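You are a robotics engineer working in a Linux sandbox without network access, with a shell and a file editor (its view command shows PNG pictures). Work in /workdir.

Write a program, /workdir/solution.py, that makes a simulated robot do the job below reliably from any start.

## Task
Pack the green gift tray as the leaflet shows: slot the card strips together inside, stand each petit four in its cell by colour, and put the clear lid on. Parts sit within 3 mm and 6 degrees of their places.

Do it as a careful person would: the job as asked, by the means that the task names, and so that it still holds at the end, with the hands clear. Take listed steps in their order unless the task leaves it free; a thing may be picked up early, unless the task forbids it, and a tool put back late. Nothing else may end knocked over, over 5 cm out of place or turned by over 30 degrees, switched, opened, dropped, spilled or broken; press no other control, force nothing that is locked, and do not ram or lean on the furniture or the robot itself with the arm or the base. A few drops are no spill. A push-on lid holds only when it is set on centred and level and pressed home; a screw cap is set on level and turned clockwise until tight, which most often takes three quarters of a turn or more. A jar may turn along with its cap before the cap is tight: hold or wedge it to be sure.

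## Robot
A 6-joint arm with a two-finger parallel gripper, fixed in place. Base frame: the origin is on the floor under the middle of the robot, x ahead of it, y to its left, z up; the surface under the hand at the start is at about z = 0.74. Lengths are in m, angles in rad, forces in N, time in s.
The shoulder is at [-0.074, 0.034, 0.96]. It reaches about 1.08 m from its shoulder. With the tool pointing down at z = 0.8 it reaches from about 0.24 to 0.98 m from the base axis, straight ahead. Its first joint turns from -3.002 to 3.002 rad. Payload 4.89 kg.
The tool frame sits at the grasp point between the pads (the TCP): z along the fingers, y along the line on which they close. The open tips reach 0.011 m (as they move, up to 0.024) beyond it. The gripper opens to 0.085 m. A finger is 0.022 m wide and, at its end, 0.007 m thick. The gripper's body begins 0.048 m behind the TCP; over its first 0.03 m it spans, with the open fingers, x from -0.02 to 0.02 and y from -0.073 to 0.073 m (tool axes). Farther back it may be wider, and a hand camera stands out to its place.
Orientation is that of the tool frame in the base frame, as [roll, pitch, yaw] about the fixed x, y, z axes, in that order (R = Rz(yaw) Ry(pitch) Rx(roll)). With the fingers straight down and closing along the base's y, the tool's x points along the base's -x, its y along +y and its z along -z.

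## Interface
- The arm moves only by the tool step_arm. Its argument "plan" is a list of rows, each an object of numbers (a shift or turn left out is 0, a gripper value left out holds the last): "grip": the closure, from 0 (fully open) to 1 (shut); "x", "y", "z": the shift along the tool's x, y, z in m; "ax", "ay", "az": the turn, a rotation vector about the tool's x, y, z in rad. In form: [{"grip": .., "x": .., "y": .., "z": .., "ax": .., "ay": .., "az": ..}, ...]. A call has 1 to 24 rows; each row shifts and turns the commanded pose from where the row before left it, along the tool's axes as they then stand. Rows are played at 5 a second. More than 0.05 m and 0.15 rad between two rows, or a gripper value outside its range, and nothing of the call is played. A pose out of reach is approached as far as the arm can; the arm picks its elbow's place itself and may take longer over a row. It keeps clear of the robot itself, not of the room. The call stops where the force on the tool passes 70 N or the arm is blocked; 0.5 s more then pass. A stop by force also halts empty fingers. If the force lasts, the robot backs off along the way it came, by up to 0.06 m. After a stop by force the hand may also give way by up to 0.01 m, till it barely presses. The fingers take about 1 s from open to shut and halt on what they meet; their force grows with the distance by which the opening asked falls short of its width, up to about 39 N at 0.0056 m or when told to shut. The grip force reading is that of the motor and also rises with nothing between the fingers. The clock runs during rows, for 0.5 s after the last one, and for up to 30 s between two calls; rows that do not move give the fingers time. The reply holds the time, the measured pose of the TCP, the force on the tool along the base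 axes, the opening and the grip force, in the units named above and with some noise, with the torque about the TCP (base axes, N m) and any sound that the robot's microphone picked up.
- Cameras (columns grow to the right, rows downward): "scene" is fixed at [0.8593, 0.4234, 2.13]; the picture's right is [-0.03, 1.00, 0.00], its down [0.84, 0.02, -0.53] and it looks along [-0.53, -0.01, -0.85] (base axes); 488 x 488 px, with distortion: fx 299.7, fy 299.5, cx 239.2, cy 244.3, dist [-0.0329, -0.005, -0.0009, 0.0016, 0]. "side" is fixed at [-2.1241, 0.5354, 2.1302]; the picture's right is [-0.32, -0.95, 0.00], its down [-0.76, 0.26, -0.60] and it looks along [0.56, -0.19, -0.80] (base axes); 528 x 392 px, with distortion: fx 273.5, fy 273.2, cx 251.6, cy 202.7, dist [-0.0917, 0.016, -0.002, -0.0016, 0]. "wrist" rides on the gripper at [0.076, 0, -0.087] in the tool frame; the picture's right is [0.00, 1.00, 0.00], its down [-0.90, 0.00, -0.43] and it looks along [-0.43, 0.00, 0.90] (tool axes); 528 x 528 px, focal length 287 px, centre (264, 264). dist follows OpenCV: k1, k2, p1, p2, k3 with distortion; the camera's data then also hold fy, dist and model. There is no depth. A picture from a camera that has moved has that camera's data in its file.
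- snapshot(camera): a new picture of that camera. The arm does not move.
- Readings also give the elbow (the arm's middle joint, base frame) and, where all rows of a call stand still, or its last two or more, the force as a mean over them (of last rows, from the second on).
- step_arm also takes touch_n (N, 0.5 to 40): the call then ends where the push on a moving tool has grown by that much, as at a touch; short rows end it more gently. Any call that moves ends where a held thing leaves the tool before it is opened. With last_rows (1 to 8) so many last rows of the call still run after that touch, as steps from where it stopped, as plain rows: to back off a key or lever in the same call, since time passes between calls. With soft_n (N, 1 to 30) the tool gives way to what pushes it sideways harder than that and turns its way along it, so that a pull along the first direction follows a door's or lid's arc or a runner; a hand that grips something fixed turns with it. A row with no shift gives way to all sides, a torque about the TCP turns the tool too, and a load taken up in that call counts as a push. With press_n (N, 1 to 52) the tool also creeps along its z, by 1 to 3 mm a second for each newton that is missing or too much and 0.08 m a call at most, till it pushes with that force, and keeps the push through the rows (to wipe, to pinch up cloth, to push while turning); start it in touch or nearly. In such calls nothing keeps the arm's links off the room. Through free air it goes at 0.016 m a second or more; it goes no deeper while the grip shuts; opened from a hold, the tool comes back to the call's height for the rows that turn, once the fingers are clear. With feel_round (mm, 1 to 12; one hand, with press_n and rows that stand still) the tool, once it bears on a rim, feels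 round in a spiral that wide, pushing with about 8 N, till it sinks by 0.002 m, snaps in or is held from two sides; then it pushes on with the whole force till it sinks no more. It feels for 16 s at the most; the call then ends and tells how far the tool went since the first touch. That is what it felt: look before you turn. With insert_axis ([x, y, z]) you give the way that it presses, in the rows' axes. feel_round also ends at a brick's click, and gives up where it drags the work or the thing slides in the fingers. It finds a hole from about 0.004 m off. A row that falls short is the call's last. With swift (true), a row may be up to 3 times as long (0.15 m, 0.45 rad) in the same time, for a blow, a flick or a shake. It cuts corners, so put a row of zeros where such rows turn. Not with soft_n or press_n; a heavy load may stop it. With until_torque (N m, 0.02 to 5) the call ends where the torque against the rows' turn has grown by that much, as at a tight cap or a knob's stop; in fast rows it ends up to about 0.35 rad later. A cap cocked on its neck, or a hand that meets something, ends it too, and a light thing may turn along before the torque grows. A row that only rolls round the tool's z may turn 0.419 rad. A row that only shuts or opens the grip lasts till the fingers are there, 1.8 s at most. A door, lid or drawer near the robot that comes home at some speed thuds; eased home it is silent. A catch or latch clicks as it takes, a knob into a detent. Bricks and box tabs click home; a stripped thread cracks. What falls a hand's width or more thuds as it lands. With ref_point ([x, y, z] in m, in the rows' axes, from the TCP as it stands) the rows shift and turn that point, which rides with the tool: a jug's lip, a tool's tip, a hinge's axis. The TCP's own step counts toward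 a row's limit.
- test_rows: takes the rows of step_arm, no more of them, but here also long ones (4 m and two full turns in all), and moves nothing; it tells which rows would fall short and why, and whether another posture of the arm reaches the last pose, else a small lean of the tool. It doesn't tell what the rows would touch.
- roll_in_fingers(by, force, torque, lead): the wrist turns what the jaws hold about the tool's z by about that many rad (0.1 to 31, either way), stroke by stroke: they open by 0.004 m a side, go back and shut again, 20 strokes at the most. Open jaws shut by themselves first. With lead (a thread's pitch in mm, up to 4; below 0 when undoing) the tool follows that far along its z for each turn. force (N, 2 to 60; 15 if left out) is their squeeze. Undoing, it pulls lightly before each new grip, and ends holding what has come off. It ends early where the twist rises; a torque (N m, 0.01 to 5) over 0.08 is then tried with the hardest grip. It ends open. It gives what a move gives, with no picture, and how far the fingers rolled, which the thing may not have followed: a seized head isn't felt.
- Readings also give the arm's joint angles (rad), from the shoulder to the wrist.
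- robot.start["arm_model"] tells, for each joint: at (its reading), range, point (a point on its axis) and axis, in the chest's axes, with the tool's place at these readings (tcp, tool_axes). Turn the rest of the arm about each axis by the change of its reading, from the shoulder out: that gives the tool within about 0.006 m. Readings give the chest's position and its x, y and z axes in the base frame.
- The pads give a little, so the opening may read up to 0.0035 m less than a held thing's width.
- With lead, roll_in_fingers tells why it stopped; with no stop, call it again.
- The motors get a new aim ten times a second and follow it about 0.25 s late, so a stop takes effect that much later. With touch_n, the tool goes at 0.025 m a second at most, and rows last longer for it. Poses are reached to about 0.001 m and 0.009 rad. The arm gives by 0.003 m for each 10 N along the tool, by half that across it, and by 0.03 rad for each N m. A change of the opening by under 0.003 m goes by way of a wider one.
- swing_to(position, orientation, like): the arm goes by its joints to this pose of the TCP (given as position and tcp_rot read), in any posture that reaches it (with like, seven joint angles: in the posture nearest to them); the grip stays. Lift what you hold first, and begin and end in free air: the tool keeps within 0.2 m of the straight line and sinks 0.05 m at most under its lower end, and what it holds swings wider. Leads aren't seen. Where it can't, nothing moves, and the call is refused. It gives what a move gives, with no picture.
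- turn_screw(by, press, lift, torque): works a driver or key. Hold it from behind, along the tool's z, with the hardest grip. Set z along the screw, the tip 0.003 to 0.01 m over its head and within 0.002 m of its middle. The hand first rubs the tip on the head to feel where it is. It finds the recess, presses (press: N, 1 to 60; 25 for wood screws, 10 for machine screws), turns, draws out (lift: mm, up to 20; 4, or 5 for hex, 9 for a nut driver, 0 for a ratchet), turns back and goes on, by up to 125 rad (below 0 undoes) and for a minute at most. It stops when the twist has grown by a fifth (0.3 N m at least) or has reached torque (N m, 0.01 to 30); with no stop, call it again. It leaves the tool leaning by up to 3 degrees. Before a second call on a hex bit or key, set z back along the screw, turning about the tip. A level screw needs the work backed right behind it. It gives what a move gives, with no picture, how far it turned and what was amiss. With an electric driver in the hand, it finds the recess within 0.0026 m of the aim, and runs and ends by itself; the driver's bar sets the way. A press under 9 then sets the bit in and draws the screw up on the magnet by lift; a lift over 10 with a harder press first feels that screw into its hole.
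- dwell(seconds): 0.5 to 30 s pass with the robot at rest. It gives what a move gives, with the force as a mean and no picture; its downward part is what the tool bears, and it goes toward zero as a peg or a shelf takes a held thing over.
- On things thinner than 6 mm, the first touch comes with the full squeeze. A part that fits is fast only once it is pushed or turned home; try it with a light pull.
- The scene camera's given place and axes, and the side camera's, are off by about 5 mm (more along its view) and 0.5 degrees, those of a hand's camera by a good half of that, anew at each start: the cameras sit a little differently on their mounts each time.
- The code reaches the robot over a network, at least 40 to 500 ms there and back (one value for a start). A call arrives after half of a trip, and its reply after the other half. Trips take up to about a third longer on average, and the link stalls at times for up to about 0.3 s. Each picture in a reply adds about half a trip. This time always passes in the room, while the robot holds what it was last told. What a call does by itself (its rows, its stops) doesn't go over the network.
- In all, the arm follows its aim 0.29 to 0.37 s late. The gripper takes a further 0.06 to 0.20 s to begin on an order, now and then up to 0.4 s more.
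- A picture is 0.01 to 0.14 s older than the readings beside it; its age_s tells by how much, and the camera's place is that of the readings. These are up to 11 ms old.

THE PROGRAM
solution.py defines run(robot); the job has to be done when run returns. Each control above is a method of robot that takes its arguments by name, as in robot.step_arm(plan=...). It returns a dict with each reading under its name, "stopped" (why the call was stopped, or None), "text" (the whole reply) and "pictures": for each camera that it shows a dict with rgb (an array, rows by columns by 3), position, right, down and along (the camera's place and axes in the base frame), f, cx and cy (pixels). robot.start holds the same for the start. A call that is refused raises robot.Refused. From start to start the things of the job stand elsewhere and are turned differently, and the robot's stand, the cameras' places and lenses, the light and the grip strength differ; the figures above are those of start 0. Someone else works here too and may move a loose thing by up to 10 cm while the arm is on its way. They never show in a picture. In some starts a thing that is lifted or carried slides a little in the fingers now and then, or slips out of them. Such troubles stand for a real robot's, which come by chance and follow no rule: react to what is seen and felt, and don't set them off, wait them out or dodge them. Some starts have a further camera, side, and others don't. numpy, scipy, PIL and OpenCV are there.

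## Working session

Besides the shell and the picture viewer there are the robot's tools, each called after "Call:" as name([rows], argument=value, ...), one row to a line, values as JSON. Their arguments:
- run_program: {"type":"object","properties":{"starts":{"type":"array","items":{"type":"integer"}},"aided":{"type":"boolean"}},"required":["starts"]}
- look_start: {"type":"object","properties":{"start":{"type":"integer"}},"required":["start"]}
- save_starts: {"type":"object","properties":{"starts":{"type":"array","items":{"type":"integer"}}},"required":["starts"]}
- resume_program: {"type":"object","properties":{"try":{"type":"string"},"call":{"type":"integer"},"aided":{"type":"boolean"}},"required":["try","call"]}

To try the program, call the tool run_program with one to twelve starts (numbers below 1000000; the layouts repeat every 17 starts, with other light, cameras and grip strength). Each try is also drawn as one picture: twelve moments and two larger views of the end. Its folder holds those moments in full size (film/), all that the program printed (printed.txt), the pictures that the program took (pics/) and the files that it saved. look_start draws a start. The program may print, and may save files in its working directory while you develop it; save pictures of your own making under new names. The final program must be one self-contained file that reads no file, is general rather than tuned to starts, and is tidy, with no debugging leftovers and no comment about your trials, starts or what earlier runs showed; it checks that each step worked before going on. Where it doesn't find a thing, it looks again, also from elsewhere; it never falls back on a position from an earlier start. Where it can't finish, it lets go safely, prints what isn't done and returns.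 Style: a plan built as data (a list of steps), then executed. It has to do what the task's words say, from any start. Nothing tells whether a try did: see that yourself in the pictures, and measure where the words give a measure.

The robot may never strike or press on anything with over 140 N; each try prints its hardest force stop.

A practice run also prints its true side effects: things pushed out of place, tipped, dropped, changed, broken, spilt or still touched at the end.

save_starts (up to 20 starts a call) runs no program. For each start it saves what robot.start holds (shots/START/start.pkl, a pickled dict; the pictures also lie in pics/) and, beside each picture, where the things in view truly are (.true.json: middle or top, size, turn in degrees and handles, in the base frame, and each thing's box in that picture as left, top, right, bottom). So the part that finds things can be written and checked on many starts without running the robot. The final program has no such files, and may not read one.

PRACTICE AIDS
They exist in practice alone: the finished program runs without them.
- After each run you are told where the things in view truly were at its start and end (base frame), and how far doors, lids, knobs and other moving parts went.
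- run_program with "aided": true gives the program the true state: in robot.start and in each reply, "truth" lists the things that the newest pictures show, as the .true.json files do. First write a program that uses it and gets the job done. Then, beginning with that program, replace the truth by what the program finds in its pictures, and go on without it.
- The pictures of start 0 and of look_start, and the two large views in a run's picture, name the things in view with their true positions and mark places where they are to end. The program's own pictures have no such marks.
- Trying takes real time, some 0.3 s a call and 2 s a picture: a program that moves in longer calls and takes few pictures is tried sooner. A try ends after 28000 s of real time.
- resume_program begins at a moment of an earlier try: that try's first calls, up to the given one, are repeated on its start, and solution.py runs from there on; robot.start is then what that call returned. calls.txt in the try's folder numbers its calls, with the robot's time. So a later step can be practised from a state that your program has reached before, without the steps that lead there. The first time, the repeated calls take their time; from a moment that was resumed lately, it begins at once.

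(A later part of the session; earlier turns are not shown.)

View /workdir/v/b.png

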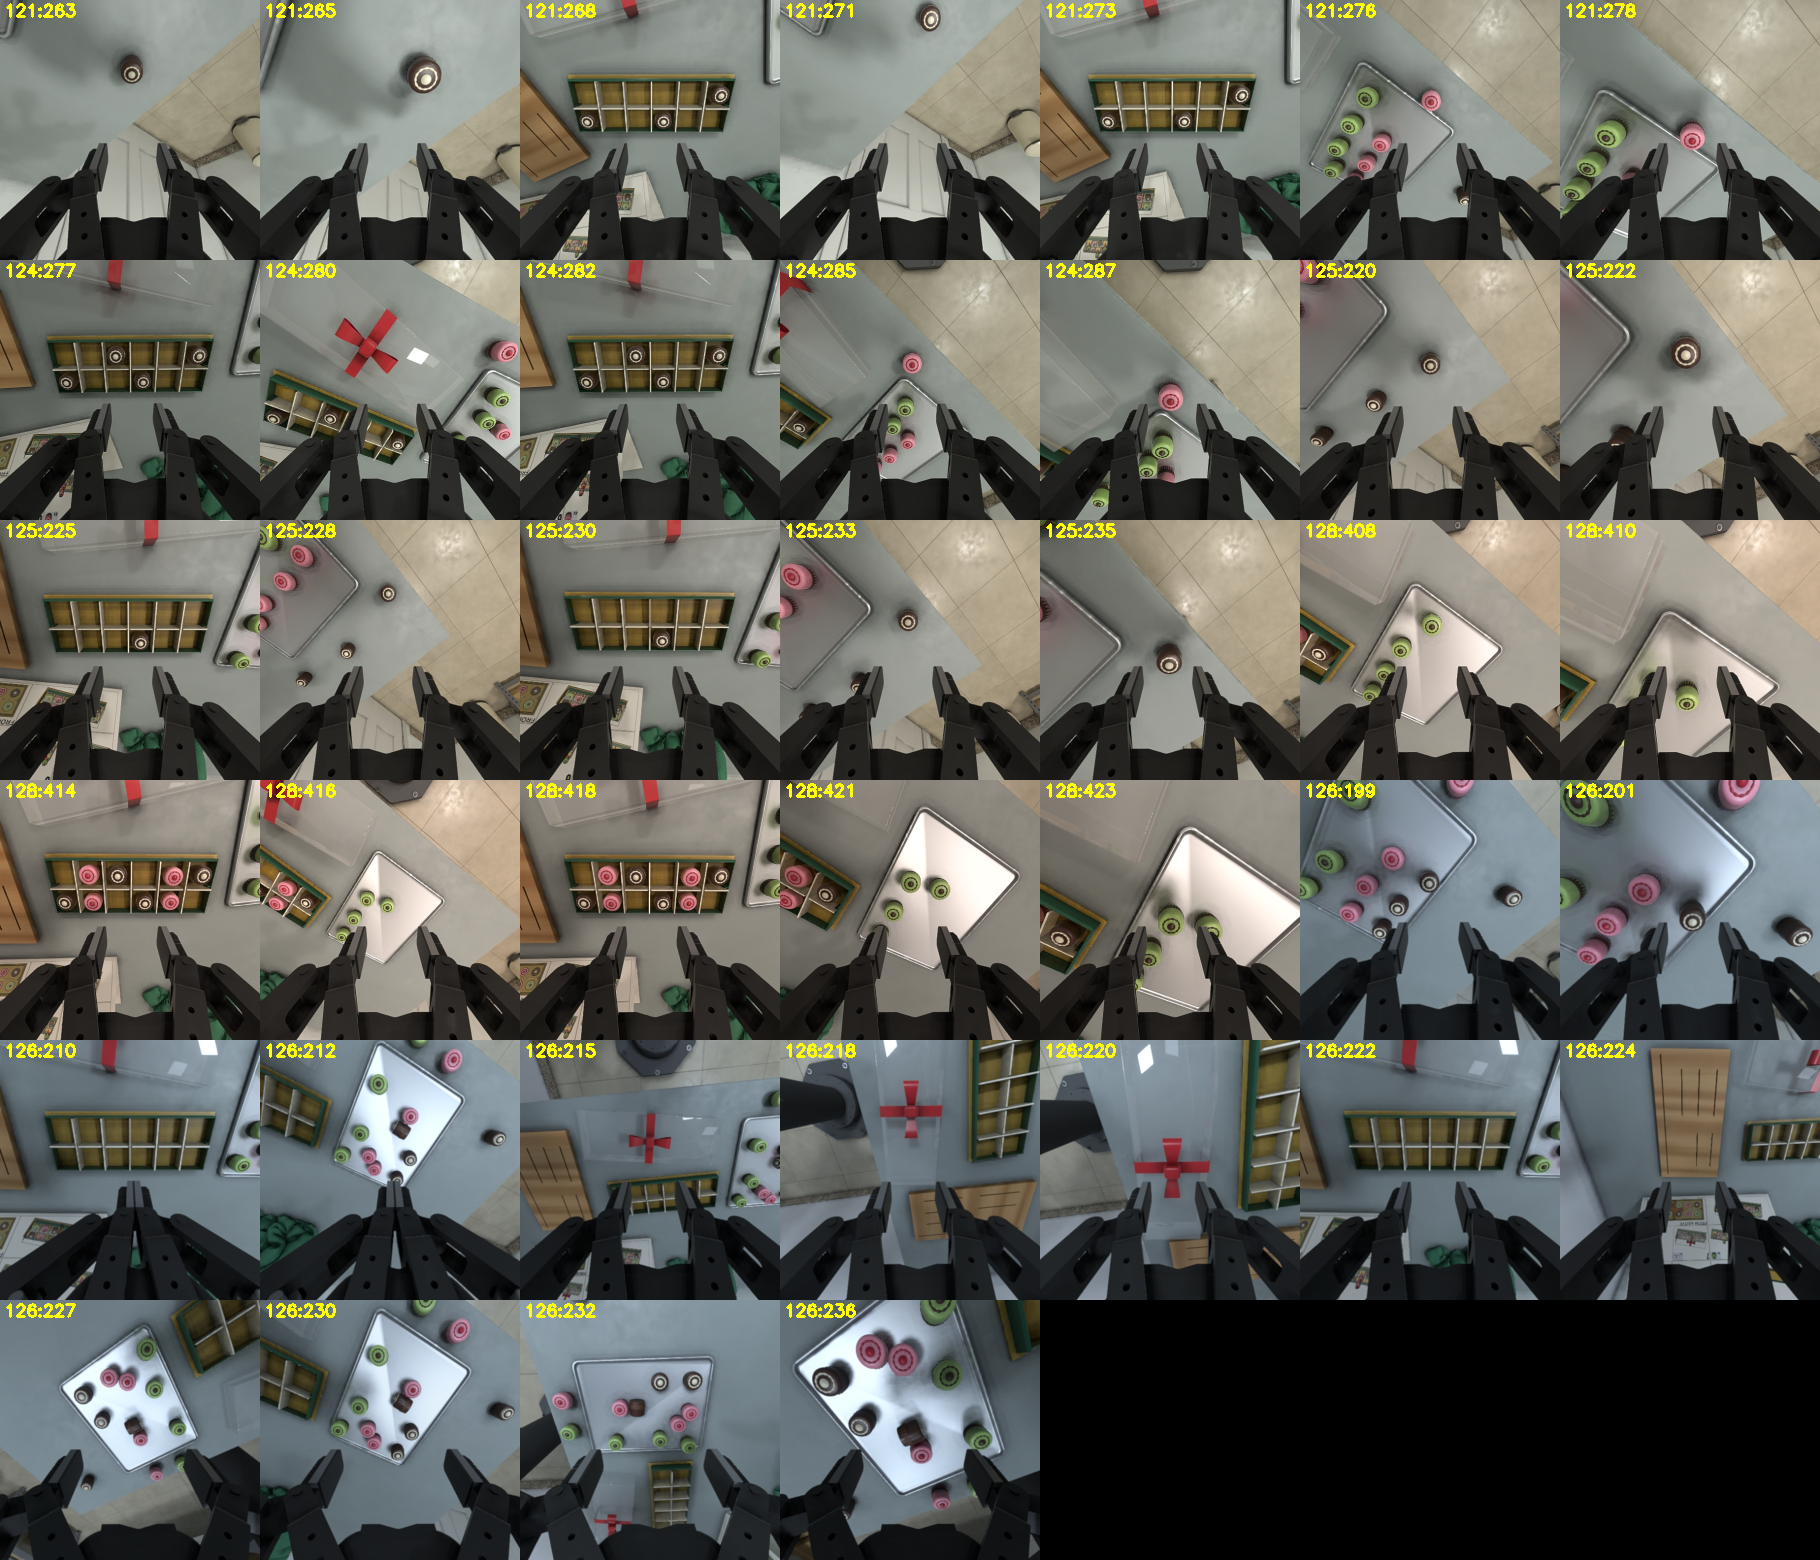

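View /workdir/v/a.png

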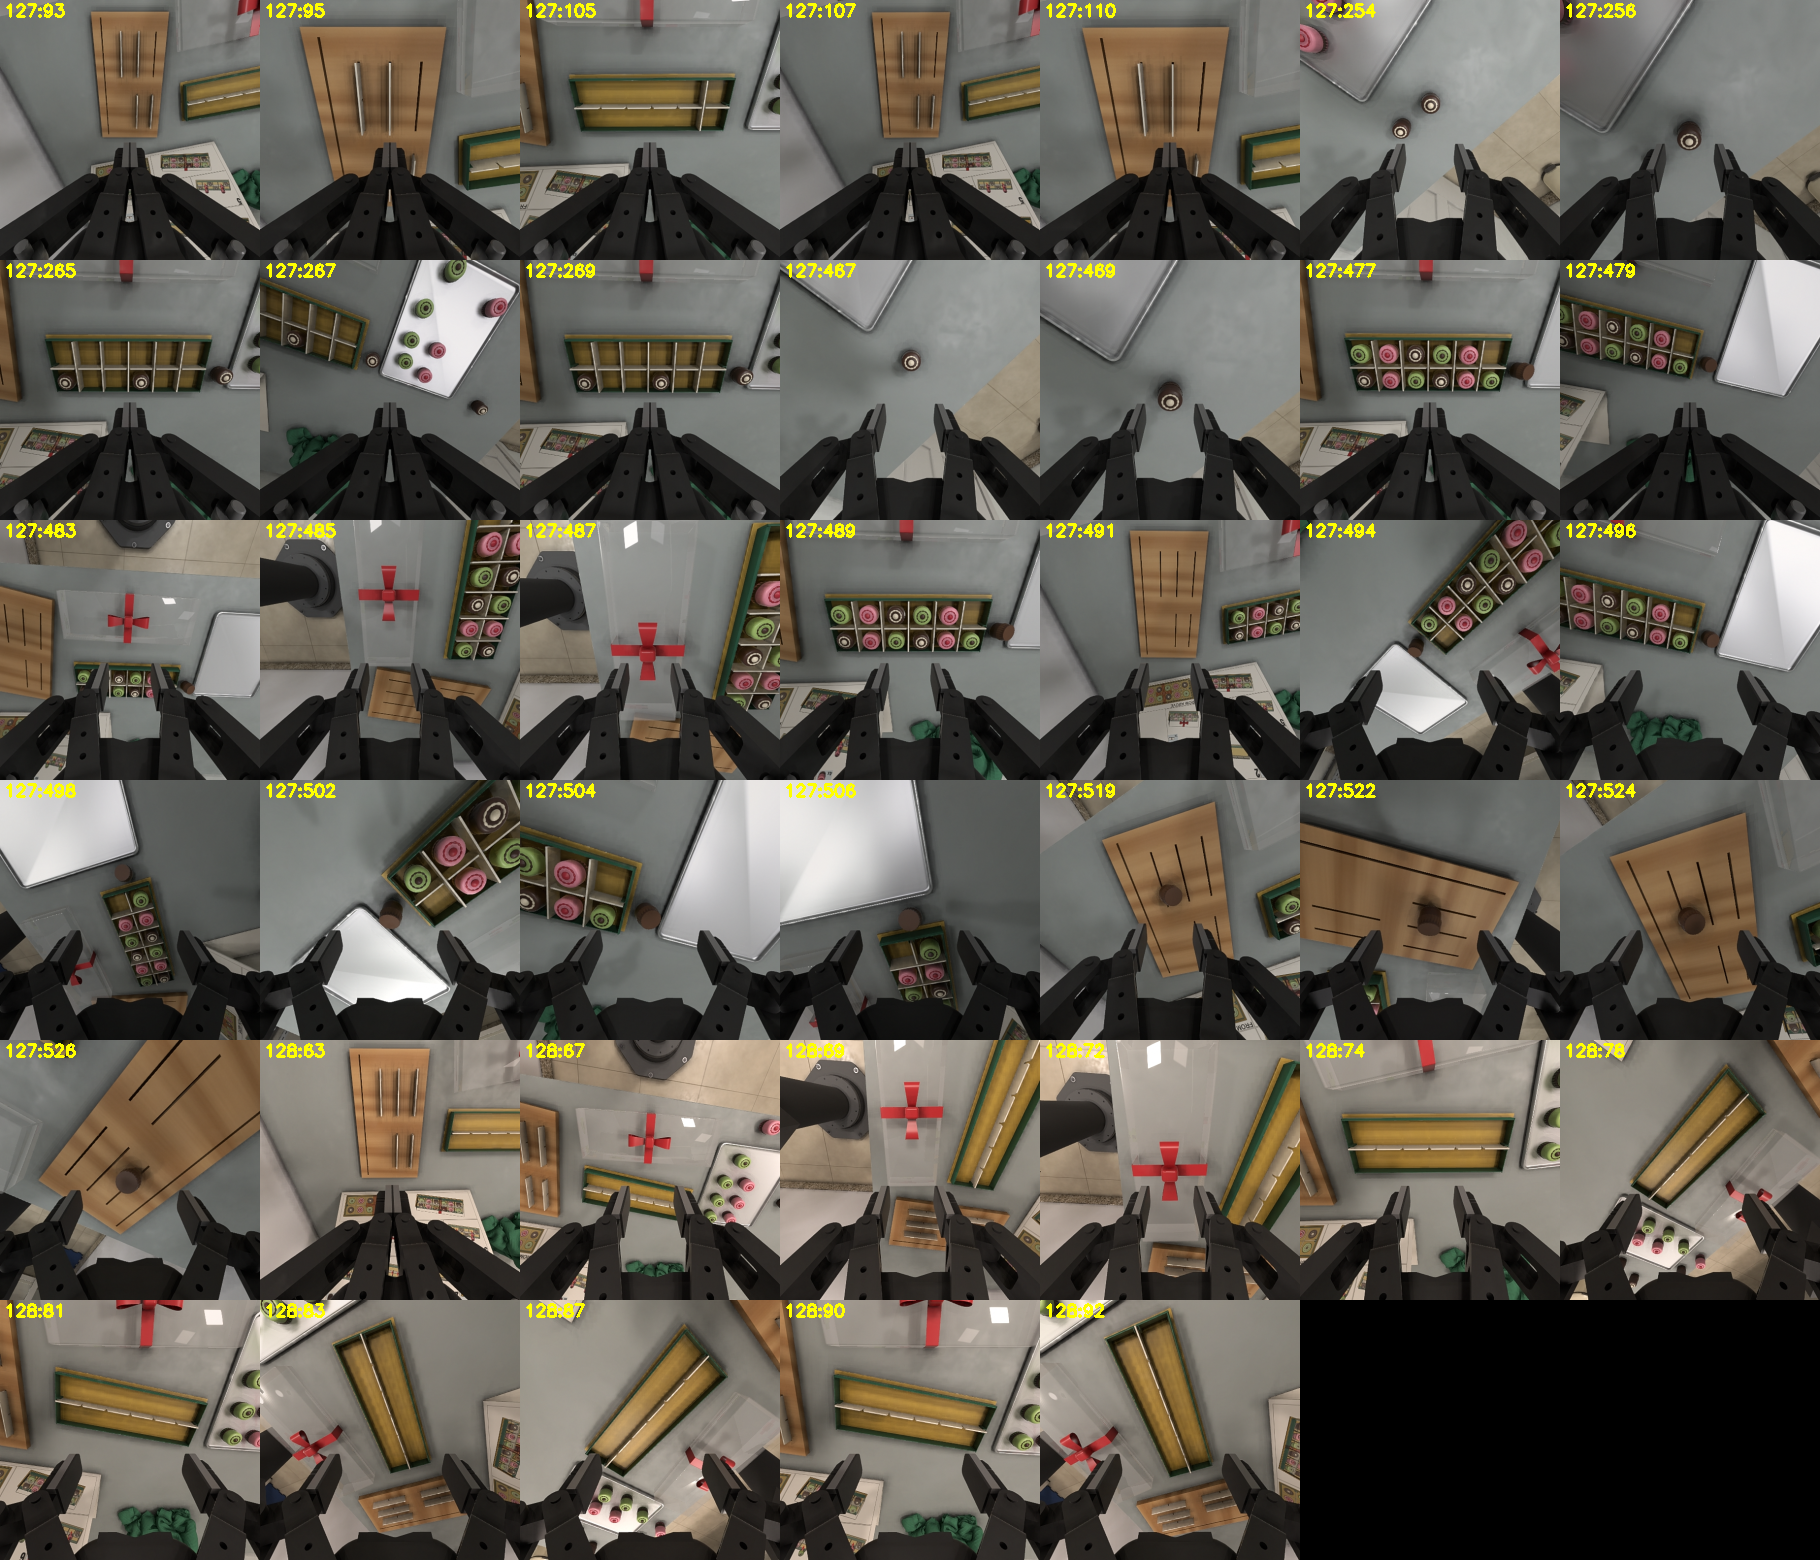

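```bash
cd /workdir && md5sum solution.py && wc -l solution.py && python3 -c "import ast;ast.parse(open('solution.py').read());print('parses')" && grep -nE "open\(|imwrite|pickle|truth|\.save\(" solution.py | head
```

```text
38e42292ce934b3cd9358189559f53b1  solution.py
1884 solution.py
parses
```

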